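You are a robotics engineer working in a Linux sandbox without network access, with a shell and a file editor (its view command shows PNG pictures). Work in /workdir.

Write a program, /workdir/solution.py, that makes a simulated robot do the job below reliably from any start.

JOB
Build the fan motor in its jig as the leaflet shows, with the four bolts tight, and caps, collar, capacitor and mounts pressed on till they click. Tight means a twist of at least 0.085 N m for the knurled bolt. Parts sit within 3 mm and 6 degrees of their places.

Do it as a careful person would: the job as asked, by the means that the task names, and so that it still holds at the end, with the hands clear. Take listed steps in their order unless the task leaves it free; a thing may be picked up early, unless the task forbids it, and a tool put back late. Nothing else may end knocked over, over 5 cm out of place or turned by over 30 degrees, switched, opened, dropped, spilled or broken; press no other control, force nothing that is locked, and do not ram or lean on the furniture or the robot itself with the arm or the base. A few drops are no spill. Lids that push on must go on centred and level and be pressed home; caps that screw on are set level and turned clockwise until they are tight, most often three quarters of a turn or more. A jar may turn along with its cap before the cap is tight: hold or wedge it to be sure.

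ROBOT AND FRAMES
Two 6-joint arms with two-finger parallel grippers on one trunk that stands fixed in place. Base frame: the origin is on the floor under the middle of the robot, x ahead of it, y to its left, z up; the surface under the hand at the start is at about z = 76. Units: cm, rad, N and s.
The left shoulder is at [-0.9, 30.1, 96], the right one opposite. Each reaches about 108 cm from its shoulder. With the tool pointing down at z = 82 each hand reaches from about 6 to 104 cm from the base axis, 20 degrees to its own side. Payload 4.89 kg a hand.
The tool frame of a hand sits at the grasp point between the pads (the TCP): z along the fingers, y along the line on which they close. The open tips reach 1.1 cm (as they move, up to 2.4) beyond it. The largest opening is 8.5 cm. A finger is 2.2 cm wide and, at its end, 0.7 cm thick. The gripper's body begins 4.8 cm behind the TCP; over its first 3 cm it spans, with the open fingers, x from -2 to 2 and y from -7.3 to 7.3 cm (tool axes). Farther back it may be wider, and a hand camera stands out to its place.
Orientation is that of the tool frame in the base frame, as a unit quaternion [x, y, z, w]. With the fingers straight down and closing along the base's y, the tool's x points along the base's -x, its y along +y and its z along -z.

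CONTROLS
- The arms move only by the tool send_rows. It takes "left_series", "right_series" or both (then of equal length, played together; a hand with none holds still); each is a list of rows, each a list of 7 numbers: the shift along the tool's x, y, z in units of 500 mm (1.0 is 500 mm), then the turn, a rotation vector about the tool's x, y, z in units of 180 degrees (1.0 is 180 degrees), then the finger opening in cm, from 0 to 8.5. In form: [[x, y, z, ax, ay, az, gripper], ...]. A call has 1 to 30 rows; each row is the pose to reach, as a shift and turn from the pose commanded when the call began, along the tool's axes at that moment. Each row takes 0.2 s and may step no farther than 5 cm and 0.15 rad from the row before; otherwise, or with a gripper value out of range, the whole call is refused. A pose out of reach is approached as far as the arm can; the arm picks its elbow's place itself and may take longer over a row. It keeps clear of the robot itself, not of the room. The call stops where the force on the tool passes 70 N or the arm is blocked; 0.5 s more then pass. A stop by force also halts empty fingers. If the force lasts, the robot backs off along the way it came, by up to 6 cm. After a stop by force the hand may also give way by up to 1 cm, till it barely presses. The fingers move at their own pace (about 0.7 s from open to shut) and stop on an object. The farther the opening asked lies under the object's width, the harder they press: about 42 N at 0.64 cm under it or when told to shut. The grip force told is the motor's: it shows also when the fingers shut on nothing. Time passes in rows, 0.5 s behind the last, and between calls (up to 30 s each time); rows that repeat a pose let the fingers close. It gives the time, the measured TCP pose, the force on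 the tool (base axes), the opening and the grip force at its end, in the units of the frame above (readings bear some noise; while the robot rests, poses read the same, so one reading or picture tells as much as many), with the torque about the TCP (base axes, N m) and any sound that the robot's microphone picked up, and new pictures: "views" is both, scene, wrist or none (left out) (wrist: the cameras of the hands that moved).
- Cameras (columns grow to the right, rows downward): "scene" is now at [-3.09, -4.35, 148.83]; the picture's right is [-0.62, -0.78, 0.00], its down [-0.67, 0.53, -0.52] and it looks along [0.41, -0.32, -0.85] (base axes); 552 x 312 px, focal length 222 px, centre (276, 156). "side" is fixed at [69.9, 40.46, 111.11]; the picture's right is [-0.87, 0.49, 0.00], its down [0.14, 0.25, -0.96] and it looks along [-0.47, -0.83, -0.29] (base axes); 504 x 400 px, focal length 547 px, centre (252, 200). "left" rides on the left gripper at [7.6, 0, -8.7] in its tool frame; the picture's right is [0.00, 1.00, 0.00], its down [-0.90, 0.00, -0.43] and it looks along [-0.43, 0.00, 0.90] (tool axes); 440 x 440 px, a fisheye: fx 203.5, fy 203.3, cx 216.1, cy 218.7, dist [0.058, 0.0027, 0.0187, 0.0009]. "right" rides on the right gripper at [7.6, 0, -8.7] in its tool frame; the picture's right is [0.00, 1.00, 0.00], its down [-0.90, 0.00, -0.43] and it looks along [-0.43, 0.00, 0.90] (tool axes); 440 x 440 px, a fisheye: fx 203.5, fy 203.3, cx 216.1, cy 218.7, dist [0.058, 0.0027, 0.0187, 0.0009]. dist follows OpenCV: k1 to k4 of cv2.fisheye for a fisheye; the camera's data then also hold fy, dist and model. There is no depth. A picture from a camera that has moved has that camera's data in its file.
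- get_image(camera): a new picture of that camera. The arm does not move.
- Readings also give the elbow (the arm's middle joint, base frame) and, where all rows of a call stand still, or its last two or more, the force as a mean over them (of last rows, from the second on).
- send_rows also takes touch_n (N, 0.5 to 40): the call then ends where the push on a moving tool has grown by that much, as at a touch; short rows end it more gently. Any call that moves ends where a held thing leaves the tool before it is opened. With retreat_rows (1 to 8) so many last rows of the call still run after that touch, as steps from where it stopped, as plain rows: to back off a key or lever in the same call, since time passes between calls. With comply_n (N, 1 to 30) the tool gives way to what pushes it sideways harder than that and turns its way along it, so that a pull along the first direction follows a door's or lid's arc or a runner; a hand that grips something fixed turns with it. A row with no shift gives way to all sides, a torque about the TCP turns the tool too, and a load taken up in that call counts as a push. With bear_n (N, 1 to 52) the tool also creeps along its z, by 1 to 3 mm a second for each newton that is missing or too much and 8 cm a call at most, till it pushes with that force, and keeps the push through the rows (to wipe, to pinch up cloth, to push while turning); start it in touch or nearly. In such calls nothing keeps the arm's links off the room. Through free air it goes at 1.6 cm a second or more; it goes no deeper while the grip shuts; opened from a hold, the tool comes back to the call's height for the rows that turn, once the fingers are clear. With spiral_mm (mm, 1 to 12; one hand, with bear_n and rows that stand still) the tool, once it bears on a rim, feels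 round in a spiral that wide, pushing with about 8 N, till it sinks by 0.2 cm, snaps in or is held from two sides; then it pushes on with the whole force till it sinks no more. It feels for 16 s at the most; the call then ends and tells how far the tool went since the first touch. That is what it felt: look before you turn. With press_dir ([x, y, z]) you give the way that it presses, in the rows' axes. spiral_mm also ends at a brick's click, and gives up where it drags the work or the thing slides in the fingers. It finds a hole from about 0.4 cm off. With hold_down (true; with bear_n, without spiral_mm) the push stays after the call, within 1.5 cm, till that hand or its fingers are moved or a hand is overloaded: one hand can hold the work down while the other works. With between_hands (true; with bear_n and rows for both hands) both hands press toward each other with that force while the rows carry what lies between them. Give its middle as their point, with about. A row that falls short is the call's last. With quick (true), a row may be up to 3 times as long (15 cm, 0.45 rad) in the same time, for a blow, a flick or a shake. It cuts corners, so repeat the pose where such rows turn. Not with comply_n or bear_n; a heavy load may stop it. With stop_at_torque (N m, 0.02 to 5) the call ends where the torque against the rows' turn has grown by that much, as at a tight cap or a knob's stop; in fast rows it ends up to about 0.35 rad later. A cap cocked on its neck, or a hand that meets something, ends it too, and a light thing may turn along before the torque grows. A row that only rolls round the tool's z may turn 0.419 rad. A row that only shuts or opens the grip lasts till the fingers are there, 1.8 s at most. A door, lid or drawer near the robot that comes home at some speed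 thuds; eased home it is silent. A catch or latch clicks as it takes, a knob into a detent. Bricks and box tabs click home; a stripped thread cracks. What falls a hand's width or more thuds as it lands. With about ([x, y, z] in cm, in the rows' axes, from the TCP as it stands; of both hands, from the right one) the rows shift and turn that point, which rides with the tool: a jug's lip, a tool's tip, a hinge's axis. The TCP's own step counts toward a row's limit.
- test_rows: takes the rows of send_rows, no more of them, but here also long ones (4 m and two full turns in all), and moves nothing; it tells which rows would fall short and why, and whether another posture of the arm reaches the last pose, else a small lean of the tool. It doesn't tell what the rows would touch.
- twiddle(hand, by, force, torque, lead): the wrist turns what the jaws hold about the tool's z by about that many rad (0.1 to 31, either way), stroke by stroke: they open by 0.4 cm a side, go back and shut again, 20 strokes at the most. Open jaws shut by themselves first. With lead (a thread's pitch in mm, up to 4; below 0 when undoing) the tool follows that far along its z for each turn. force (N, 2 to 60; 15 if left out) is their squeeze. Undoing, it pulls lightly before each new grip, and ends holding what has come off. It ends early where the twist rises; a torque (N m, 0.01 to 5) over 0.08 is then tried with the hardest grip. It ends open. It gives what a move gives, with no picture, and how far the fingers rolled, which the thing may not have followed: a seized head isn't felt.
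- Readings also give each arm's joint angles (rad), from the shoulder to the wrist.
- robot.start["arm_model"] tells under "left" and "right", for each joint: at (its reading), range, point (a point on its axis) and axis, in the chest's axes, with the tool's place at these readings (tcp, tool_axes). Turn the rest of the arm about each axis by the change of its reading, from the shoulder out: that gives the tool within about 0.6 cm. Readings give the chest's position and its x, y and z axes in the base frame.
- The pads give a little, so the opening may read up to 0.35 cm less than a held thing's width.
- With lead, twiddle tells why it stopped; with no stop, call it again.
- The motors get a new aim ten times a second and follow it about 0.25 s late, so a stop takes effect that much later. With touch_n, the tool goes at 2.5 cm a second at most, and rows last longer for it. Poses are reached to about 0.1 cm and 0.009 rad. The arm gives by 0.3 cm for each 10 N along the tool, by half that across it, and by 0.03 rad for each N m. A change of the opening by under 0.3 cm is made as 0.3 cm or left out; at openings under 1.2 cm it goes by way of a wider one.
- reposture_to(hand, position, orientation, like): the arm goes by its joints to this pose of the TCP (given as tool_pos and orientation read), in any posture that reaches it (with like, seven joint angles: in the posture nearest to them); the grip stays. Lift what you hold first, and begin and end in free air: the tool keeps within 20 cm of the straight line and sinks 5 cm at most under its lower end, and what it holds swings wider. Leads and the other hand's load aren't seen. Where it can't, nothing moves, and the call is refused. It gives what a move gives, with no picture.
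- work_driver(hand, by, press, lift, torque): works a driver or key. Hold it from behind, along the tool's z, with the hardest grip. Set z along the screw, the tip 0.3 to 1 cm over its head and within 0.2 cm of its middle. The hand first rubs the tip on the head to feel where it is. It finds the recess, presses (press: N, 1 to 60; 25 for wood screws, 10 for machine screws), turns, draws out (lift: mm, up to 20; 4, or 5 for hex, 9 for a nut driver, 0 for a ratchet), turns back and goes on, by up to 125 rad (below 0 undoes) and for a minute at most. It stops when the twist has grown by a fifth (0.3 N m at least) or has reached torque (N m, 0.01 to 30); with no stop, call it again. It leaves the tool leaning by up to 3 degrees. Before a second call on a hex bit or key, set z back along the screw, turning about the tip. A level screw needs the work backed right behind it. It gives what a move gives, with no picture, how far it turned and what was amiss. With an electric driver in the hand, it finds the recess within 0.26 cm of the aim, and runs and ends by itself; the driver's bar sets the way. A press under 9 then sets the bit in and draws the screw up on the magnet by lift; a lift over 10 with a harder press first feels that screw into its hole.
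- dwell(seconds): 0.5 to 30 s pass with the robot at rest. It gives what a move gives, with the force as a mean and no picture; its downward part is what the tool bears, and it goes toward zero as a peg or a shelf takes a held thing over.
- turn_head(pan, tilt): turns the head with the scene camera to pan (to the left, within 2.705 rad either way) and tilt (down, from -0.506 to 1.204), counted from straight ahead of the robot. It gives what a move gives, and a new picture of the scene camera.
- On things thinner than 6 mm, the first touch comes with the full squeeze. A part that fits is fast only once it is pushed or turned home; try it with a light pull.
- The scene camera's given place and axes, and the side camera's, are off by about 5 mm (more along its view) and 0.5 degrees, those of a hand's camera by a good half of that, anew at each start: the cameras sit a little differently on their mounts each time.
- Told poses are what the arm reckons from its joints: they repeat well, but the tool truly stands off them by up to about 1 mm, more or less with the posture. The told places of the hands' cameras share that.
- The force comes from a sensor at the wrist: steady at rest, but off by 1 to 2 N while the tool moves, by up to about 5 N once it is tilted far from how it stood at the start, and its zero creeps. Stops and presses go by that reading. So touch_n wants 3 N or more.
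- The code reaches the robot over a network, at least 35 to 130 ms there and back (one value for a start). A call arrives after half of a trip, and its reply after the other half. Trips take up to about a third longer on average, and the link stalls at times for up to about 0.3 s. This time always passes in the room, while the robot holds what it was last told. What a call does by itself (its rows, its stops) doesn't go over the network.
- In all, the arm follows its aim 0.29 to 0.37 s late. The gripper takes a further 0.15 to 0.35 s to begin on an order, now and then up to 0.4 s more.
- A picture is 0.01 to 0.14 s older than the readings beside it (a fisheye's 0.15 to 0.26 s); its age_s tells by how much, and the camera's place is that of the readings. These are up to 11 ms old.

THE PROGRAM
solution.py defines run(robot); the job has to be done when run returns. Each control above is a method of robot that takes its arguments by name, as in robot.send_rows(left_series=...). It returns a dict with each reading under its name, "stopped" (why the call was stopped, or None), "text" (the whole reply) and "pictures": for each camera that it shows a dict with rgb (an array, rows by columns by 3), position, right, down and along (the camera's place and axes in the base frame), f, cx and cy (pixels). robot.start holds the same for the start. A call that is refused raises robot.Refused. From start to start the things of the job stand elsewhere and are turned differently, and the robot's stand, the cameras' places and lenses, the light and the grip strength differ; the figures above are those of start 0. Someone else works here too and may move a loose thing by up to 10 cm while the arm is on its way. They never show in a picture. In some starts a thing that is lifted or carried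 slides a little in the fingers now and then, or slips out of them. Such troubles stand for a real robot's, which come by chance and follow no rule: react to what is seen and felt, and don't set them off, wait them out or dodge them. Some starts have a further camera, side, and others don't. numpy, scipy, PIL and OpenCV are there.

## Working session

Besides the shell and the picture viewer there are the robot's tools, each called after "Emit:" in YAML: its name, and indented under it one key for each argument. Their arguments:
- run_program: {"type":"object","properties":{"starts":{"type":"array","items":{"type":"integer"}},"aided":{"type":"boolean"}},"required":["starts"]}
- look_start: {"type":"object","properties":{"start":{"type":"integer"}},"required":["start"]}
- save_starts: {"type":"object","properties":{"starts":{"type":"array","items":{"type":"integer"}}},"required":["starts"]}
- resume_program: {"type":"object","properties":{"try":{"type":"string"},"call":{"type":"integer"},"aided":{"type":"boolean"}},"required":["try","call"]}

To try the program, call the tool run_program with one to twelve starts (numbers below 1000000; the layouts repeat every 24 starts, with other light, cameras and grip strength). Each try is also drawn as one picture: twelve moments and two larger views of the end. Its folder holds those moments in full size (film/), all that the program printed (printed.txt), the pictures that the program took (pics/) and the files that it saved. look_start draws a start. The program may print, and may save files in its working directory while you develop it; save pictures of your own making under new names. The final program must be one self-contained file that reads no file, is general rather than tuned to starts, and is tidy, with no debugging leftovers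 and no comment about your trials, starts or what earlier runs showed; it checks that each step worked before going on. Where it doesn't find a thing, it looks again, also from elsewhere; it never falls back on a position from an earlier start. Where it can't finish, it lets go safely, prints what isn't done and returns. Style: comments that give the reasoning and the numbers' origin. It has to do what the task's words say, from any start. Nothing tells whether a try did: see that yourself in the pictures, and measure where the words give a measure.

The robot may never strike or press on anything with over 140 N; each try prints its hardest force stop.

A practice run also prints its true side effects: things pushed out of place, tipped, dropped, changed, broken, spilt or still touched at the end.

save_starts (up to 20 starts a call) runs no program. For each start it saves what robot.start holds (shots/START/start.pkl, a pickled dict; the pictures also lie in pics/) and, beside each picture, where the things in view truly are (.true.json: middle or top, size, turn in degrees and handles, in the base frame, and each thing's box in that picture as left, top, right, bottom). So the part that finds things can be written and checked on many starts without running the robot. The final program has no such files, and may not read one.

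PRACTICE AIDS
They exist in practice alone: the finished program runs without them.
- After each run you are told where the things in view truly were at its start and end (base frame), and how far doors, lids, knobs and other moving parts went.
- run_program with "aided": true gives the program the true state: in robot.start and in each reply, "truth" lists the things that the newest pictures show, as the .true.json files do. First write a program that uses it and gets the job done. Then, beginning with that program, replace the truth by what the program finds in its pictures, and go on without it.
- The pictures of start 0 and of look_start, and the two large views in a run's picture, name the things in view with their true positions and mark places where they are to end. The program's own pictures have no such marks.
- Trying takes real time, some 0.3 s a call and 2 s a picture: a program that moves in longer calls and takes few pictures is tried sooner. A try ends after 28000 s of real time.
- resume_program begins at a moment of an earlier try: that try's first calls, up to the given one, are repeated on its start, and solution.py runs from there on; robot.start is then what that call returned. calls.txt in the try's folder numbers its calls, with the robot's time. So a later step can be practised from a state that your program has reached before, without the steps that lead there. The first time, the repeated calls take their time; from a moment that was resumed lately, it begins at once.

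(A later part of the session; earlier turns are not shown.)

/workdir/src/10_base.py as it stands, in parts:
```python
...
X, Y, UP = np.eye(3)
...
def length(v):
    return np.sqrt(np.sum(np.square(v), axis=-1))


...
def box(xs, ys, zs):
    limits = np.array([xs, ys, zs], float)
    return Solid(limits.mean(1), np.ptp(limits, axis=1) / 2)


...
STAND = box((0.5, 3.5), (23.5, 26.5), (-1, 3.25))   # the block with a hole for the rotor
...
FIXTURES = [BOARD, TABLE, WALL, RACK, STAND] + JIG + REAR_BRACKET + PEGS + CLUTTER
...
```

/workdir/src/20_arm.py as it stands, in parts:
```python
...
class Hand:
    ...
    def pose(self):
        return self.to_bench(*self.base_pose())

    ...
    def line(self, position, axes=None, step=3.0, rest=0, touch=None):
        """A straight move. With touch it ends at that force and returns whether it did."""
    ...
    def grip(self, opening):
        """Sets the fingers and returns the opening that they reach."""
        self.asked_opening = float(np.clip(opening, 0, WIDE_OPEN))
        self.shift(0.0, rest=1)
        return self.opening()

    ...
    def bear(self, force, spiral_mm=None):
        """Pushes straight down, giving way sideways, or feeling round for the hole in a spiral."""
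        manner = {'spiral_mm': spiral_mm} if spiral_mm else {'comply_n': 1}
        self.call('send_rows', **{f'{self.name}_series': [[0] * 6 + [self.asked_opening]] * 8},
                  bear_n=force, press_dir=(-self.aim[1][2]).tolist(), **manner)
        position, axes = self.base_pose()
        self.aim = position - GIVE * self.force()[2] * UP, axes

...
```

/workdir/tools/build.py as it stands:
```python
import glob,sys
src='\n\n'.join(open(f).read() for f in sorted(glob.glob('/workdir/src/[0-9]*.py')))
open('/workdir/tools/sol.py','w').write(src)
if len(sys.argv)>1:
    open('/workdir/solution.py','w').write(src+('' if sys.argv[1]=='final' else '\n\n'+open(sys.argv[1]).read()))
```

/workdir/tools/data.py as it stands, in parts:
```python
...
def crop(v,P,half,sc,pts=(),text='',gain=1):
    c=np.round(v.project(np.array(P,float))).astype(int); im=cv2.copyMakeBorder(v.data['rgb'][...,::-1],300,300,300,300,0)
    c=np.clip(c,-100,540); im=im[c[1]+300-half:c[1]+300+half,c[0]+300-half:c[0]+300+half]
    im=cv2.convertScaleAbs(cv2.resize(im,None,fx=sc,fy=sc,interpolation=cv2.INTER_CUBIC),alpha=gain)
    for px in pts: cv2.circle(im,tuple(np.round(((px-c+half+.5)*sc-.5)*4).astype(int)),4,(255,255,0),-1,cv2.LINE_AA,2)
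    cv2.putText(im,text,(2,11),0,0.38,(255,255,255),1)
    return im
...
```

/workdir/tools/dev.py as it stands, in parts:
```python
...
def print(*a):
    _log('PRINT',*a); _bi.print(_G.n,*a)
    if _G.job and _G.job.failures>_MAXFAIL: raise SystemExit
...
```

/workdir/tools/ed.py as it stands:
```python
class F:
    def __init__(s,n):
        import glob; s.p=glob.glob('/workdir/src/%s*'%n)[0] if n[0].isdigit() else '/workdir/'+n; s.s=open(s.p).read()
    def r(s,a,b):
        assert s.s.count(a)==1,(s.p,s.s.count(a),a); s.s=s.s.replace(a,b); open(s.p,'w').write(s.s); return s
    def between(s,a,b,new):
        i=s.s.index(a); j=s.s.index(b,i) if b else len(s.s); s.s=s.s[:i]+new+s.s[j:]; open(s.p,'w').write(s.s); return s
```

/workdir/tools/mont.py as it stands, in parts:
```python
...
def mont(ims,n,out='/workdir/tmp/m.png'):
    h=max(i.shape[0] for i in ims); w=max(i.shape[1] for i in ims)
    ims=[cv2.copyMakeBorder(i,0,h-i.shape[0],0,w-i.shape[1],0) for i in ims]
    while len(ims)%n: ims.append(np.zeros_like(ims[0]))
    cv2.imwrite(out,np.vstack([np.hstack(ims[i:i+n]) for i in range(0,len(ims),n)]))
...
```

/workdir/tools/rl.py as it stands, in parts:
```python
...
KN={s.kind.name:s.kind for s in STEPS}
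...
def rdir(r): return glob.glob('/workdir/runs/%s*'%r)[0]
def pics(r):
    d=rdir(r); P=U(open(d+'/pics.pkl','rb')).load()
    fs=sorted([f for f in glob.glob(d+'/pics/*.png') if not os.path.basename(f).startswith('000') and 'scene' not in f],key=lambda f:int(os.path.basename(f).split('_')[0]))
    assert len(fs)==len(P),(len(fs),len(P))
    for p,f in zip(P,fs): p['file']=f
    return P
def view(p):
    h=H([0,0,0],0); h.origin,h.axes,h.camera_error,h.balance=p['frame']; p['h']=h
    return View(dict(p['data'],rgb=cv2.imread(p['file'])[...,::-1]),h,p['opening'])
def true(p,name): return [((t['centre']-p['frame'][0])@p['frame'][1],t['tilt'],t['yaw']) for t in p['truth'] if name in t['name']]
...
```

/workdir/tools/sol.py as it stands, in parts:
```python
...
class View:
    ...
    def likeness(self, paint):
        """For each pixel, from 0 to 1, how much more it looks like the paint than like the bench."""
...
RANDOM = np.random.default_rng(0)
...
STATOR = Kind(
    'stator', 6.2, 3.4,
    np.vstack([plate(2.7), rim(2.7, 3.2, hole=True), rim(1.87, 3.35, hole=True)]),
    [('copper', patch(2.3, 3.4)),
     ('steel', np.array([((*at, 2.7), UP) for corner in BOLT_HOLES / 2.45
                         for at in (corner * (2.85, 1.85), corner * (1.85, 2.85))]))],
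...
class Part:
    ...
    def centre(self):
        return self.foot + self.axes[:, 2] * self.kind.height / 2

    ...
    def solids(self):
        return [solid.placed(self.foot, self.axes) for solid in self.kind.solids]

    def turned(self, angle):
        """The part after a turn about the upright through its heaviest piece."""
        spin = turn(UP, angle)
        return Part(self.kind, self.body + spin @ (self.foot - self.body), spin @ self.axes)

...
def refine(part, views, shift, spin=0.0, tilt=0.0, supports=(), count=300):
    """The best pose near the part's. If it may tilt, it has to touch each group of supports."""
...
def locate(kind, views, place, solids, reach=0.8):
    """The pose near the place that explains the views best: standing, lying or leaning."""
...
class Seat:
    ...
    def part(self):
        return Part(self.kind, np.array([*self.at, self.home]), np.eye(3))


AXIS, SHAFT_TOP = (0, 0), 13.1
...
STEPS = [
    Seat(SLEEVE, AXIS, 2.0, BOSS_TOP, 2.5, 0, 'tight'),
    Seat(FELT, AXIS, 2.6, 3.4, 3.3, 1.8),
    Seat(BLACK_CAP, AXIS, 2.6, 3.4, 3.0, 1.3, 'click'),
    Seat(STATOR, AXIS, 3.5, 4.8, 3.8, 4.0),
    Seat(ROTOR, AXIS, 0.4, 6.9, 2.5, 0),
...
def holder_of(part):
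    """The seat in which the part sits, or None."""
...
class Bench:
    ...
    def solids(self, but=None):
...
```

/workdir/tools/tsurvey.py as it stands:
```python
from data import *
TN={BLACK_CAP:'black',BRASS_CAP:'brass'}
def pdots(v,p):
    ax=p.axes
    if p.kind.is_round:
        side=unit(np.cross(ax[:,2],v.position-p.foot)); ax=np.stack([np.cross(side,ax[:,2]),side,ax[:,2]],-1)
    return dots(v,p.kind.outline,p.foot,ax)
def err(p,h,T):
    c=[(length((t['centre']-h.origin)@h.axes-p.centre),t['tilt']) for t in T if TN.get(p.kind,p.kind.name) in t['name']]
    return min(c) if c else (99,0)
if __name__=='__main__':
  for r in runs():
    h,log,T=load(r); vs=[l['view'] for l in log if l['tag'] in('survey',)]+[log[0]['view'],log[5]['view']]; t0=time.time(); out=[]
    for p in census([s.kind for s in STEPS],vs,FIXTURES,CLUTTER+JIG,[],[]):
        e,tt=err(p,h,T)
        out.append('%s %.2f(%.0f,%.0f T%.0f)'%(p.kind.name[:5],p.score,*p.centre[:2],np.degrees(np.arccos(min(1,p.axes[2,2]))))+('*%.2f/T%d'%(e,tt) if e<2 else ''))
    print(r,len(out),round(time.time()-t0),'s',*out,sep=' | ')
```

View /workdir/tmp/m.png

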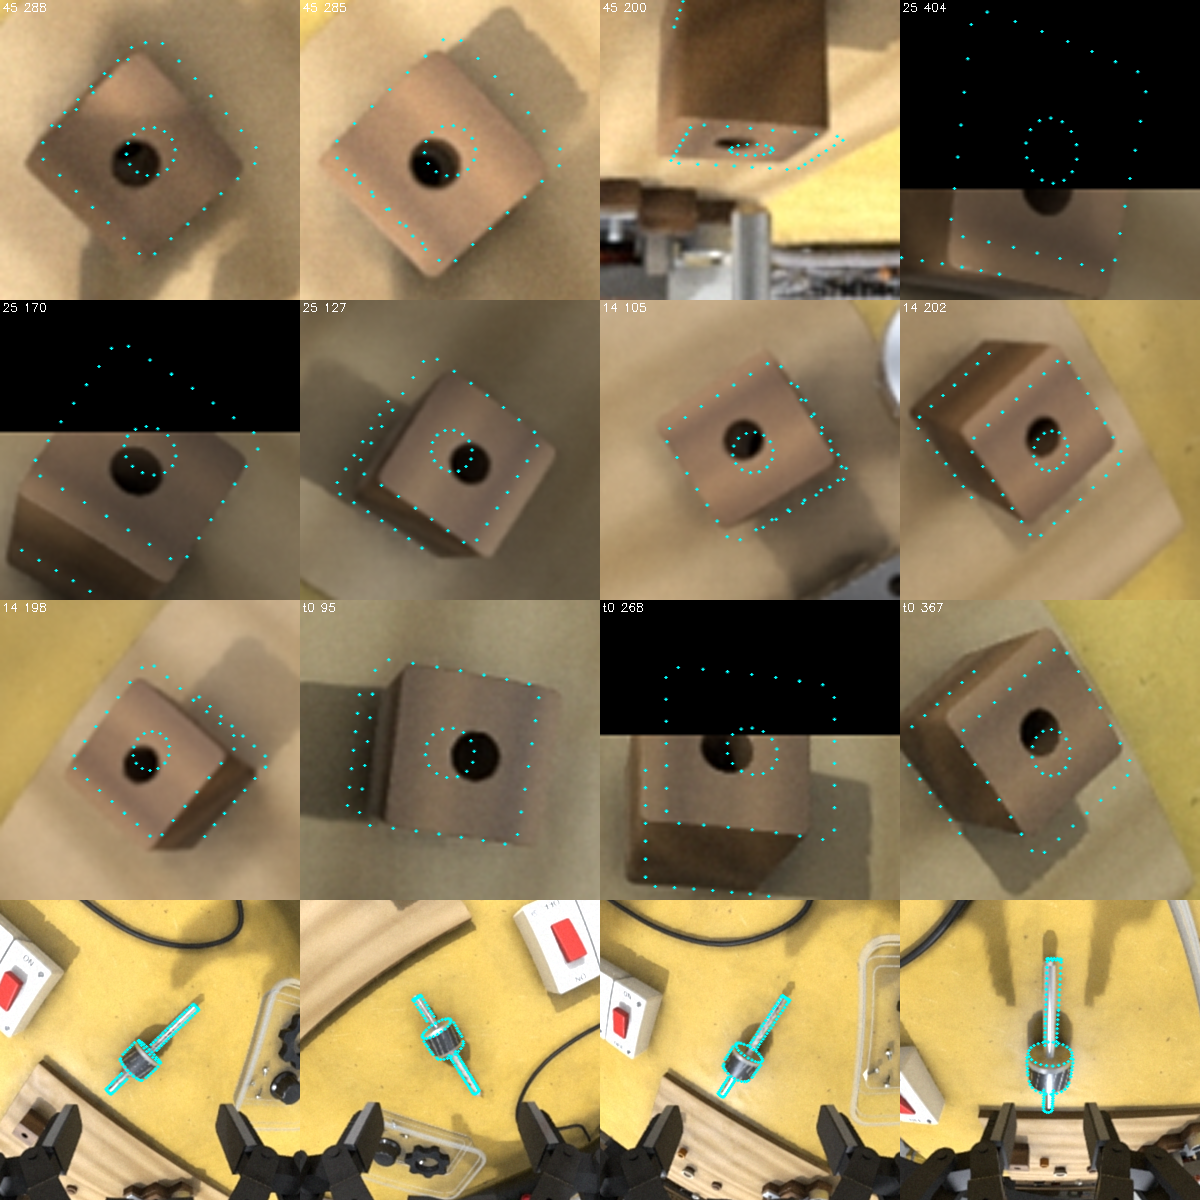

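```bash
cd /workdir && cat > tmp/e.py <<'E'
from ed import F
f=F('10')
f.r("STAND = box((0.5, 3.5), (23.5, 26.5), (-1, 3.25))","STAND = box((0.1, 3.1), (23.5, 26.5), (-1, 3.2))")
f.r("np.full(len(points), enough)","np.full(len(points), float(enough))")
F('20').r("(9, 9, length(end - start) / 2)","(13, 13, length(end - start) / 2)")
f=F('55')
f.r("STAND.centre[:2], 0.0, 3.25, 1.8","STAND.centre[:2], 0.1, STAND.top, 1.8")
f.r("8.2, SHAFT_TOP, 12.8, 0.9, 'tight'","8.2, SHAFT_TOP, 12.6, 1.0, 'tight'")
f=F('45')
f.r("""        found.append(part)
        if not kind.reversible:   # and a lying part's after a half turn
            found.append(refine(part.turned(np.pi), views, 0.4, 0.1, count=100))
""","""        for angle in (0, np.pi)[:2 - kind.reversible]:   # and a lying part's after a half turn
            found.append(refine(part.turned(angle), views, 0.1 * size, 0.15, count=int(40 * size)))
""")
f=F('80')
f.r("""        if seen.score < 0.55 * part.score or length(seen.centre - part.centre) > 0.45:
""","""        if refine(part, [view], 0.1, count=40).score < max(0.55 * part.score, seen.score - 0.15):
""")
f.r("for spiral_mm in (3, 4, 4, None) if seat else (None,):","for spiral_mm in (0, 3, 4, 4, None) if seat else (None,):")
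f.r("""        hand.held = None
        hand.grip(move.opening)
        top = max(move.end""","""        if seat and seat.fit == 'tight':   # fingertips alone would catch on the shaft's end
            for force in (20, 30, 40, 50, 52, 52):
                if short > 3:
                    hand.bear(force)
                    short = hand.pose()[0][2] - position[2]
            hand.line(hand.pose()[0])
        hand.held = None
        hand.grip(move.opening)
        top = max(move.end""")
f.r("""        name, short, self.failures = seat.kind.name, None, 0
""","""        name, short, self.failures = seat.kind.name, None, 0
        for hand in self.hands:
            hand.barred.clear()
""")
F('tools/dev.py').r("k not in('robot','reply')","k not in('robot','reply','body')")
E
./py tmp/e.py; python3 tools/build.py; cat > tools/trep.py <<'E'
# repeatability of locate on the examine pictures of runs
from rl import *
import re
def cases(r,only=None):
    P=pics(r); out=[]; i=0
    for l in open(rdir(r)+'/log.txt'):
        if ' STEP ' in l: i=int(l.split()[3])
        m=re.match(r'(\d+) \d+  exam ([a-z ]+) \[(.*?)\] T(\d+)',l)
        if m and (not only or only(m[2],int(m[4]))):
            n=int(m[1]); k=KN[m[2]]; Q=[p for p in P if n-7<p['n']<=n and p['tag']==m[2]][-3:]
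            c=np.array(m[3].split(),float); t=true(Q[-1],TN.get(k,k.name))
            if holder_of(Part(k,c-k.height/2*UP,np.eye(3))) or len(Q)<2: continue
            out.append((r,n,k,Q,c,min(t,key=lambda x:length(x[0]-c)) if t else (c,int(m[4]),0),FIXTURES+[s for x in STEPS[:i] for s in x.part().solids()]))
    return out
def test(C,reps=4):
    for r,n,k,Q,c,t,S in C:
        vs=[view(p) for p in Q]; t0=time.time(); b=locate(k,vs,c,S,1.2).body; F=[locate(k,vs,b+RANDOM.uniform(-.4,.4,3),S) for _ in range(reps)]
        print(r[-10:],n,k.name[:6],'T%d'%t[1],'%.1fs'%((time.time()-t0)/(reps+1)),' | '.join('e%.2f T%.0f y%.0f s%.2f'%(length(f.centre-t[0]),np.degrees(np.arccos(np.clip(f.axes[2,2],-1,1))),np.degrees(np.arctan2(*f.axes[1::-1,2 if k.is_round else 0]))%(360 if k.is_round and not k.reversible else 90 if k is STATOR else 180),f.score) for f in F))
if __name__=='__main__':
    for r in sys.argv[1:]: test(cases(r,lambda n,T:T or n in('stator','front bracket','rotor')))
E
./py tools/trep.py 028_start45 028_start14 & ./py tools/trep.py 028_start25 028_start0 > tmp/o2.txt; wait; cat tmp/o2.txt
```

```text
28_start45 22 rotor T92 1.2s e0.20 T90 y1 s0.93 | e0.20 T90 y1 s0.93 | e0.20 T90 y1 s0.92 | e0.20 T90 y1 s0.92
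28_start45 28 capaci T90 0.5s e0.01 T90 y295 s0.84 | e0.01 T90 y295 s0.84 | e0.01 T90 y295 s0.83 | e0.01 T90 y295 s0.84
28_start45 106 black  T30 1.6s e0.13 T30 y111 s1.28 | e0.12 T30 y111 s1.28 | e0.13 T30 y112 s1.28 | e0.13 T30 y122 s1.28
28_start45 142 stator T0 0.2s e0.09 T0 y89 s1.21 | e0.09 T0 y89 s1.21 | e0.09 T0 y89 s1.21 | e0.09 T0 y89 s1.21
28_start45 152 stator T0 0.2s e0.09 T0 y89 s1.19 | e0.09 T0 y89 s1.19 | e0.09 T0 y89 s1.19 | e0.09 T0 y89 s1.19
28_start45 162 stator T0 0.2s e0.09 T0 y89 s1.19 | e0.09 T0 y89 s1.19 | e0.09 T0 y89 s1.19 | e0.09 T0 y89 s1.19
28_start45 183 rotor T92 1.2s e0.18 T90 y1 s0.95 | e0.18 T90 y1 s0.95 | e0.18 T90 y1 s0.95 | e0.18 T90 y1 s0.95
28_start45 192 rotor T92 1.2s e0.18 T90 y1 s0.96 | e0.18 T90 y1 s0.96 | e0.18 T90 y1 s0.96 | e0.18 T90 y1 s0.96
28_start45 266 front  T0 0.2s e0.13 T0 y100 s0.93 | e0.13 T0 y99 s0.93 | e0.12 T0 y99 s0.93 | e0.13 T0 y99 s0.93
28_start45 379 capaci T90 0.5s e0.01 T90 y294 s0.84 | e0.01 T90 y294 s0.84 | e0.01 T90 y294 s0.84 | e0.01 T90 y294 s0.84
28_start45 399 capaci T90 0.5s e0.00 T90 y295 s0.82 | e0.01 T90 y295 s0.82 | e0.00 T90 y295 s0.82 | e0.00 T90 y295 s0.82
28_start45 405 capaci T90 0.5s e0.00 T90 y295 s0.81 | e0.01 T90 y295 s0.81 | e0.01 T90 y295 s0.81 | e0.00 T90 y295 s0.81
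28_start14 22 capaci T90 1.7s e0.02 T90 y67 s0.89 | e0.01 T90 y67 s0.89 | e0.01 T90 y67 s0.89 | e0.01 T90 y67 s0.89
28_start14 107 stator T0 0.6s e0.12 T0 y1 s1.23 | e0.12 T0 y1 s1.23 | e0.12 T0 y1 s1.23 | e0.12 T0 y1 s1.23
28_start14 126 rotor T0 1.6s e0.15 T0 y0 s0.98 | e0.15 T0 y0 s0.98 | e0.15 T0 y0 s0.98 | e0.15 T0 y0 s0.98
28_start14 184 front  T0 0.5s e0.10 T0 y178 s1.02 | e0.10 T0 y178 s1.02 | e0.10 T0 y178 s1.02 | e0.09 T0 y178 s1.02
28_start14 200 front  T0 0.3s e0.14 T0 y45 s0.99 | e0.14 T0 y44 s0.99 | e0.13 T0 y45 s0.99 | e0.13 T0 y45 s0.99
28_start14 303 capaci T90 1.6s e0.01 T90 y67 s0.95 | e0.01 T90 y67 s0.95 | e0.01 T90 y67 s0.95 | e0.01 T90 y67 s0.95
28_start25 22 front  T10 1.0s e0.10 T10 y125 s1.01 | e0.06 T9 y126 s1.01 | e0.14 T10 y125 s1.00 | e0.08 T8 y126 s1.00
28_start25 117 stator T0 0.2s e0.08 T0 y40 s1.26 | e0.08 T0 y40 s1.26 | e0.09 T0 y40 s1.26 | e0.08 T0 y40 s1.26
28_start25 127 stator T0 0.2s e0.08 T0 y40 s1.25 | e0.08 T0 y40 s1.25 | e0.08 T0 y40 s1.25 | e0.08 T0 y40 s1.25
28_start25 148 rotor T0 1.5s e0.05 T0 y0 s0.96 | e0.04 T0 y0 s0.96 | e0.05 T0 y0 s0.96 | e0.05 T0 y0 s0.96
28_start25 207 front  T10 1.0s e0.18 T10 y126 s1.01 | e0.18 T10 y126 s1.01 | e0.18 T10 y126 s1.01 | e0.18 T9 y126 s1.01
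28_start25 223 front  T0 0.3s e0.05 T0 y135 s1.01 | e0.06 T0 y135 s1.01 | e0.05 T0 y135 s1.01 | e0.05 T0 y135 s1.01
28_start25 298 brass  T43 1.8s e0.04 T43 y178 s1.26 | e0.10 T39 y189 s1.26 | e0.10 T39 y189 s1.26 | e0.10 T37 y189 s1.26
28_start25 357 capaci T90 1.0s e0.00 T90 y86 s1.24 | e0.01 T90 y86 s1.24 | e0.01 T90 y86 s1.24 | e0.01 T90 y86 s1.24
28_start25 365 capaci T90 1.0s e0.01 T90 y87 s1.21 | e0.00 T90 y87 s1.21 | e0.00 T90 y87 s1.21 | e0.01 T90 y87 s1.21
28_start25 374 capaci T90 1.1s e0.02 T90 y86 s1.24 | e0.02 T90 y86 s1.24 | e0.01 T90 y86 s1.24 | e0.02 T90 y86 s1.24
28_start25 396 capaci T90 1.1s e0.01 T90 y87 s1.21 | e0.01 T90 y87 s1.21 | e0.01 T90 y87 s1.21 | e0.01 T90 y87 s1.21
28_start25 404 capaci T90 1.1s e0.01 T90 y87 s1.20 | e0.01 T90 y87 s1.20 | e0.00 T90 y87 s1.20 | e0.01 T90 y87 s1.20
028_start0 93 stator T0 0.3s e0.03 T0 y5 s1.25 | e0.03 T0 y5 s1.25 | e0.05 T0 y5 s1.25 | e0.00 T0 y6 s1.25
028_start0 112 rotor T0 1.0s e0.05 T0 y0 s1.03 | e0.06 T0 y0 s1.03 | e0.05 T0 y0 s1.03 | e0.05 T0 y0 s1.03
028_start0 171 front  T0 0.5s e0.05 T0 y112 s1.05 | e0.06 T0 y112 s1.05 | e0.06 T0 y112 s1.05 | e0.05 T0 y112 s1.04
028_start0 296 capaci T90 0.6s e0.00 T90 y142 s1.19 | e0.00 T90 y142 s1.19 | e0.00 T90 y142 s1.19 | e0.00 T90 y142 s1.19
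028_start0 314 capaci T90 0.7s e0.01 T90 y360 s1.19 | e0.01 T90 y360 s1.19 | e0.01 T90 y360 s1.20 | e0.01 T90 y360 s1.19
```

```bash
cd /workdir && cat >> tools/trep.py <<'E'
def show(C,half=50,sc=2):
    ims=[]
    for r,n,k,Q,c,t,S in C:
        vs=[view(p) for p in Q]; f=locate(k,vs,locate(k,vs,c,S,1.2).body,S); print(r,n,ps(f),t)
        for v in vs:
            ims.append(crop(v,f.centre,half,sc,pdots(v,f),text='%d %.2f'%(n,refine(f,[v],0.01,count=5).score)))
            v.data=dict(v.data,rgb=np.dstack([v.likeness(p) for p in ([x for x,_ in k.patches]*3)[:3]]).__mul__(255).astype(np.uint8)); ims.append(crop(v,f.centre,half,sc))
        while len(ims)%6: ims.append(ims[-1]*0)
    mont(ims,6)
E
cat > tmp/t1.py <<'E'
from trep import *
C=cases('028_start45',lambda n,T:n=='capacitor' and T)[2:4]+cases('028_start14',lambda n,T:n=='capacitor' and T)[:1]+cases('028_start0',lambda n,T:n=='capacitor' and not T)[:1]
show(C)
E
./py tmp/t1.py; tools/L 028_start45 373 398 300
```

```text
028_start45 399 capacitor [-15.5    1.83   1.2 ] T90 s0.82 (array([-15.5 ,   1.83,   1.2 ]), 90, 0)
028_start45 405 capacitor [-15.5    1.81   1.2 ] T90 s0.81 (array([-15.5 ,   1.81,   1.2 ]), 90, 0)
028_start14 22 capacitor [-17.56  -0.85   1.2 ] T90 s0.89 (array([-17.56,  -0.83,   1.2 ]), 90, 0)
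028_start0 330 capacitor [ 5.16 14.    2.2 ] T0 s1.07 (array([ 5.16, 14.  ,  2.2 ]), 0, 0)
379 810  exam capacitor [-15.47   1.82   1.2 ] T90 s0.84 
379 810 PRINT Trying again: the rubber mount has been moved.
```

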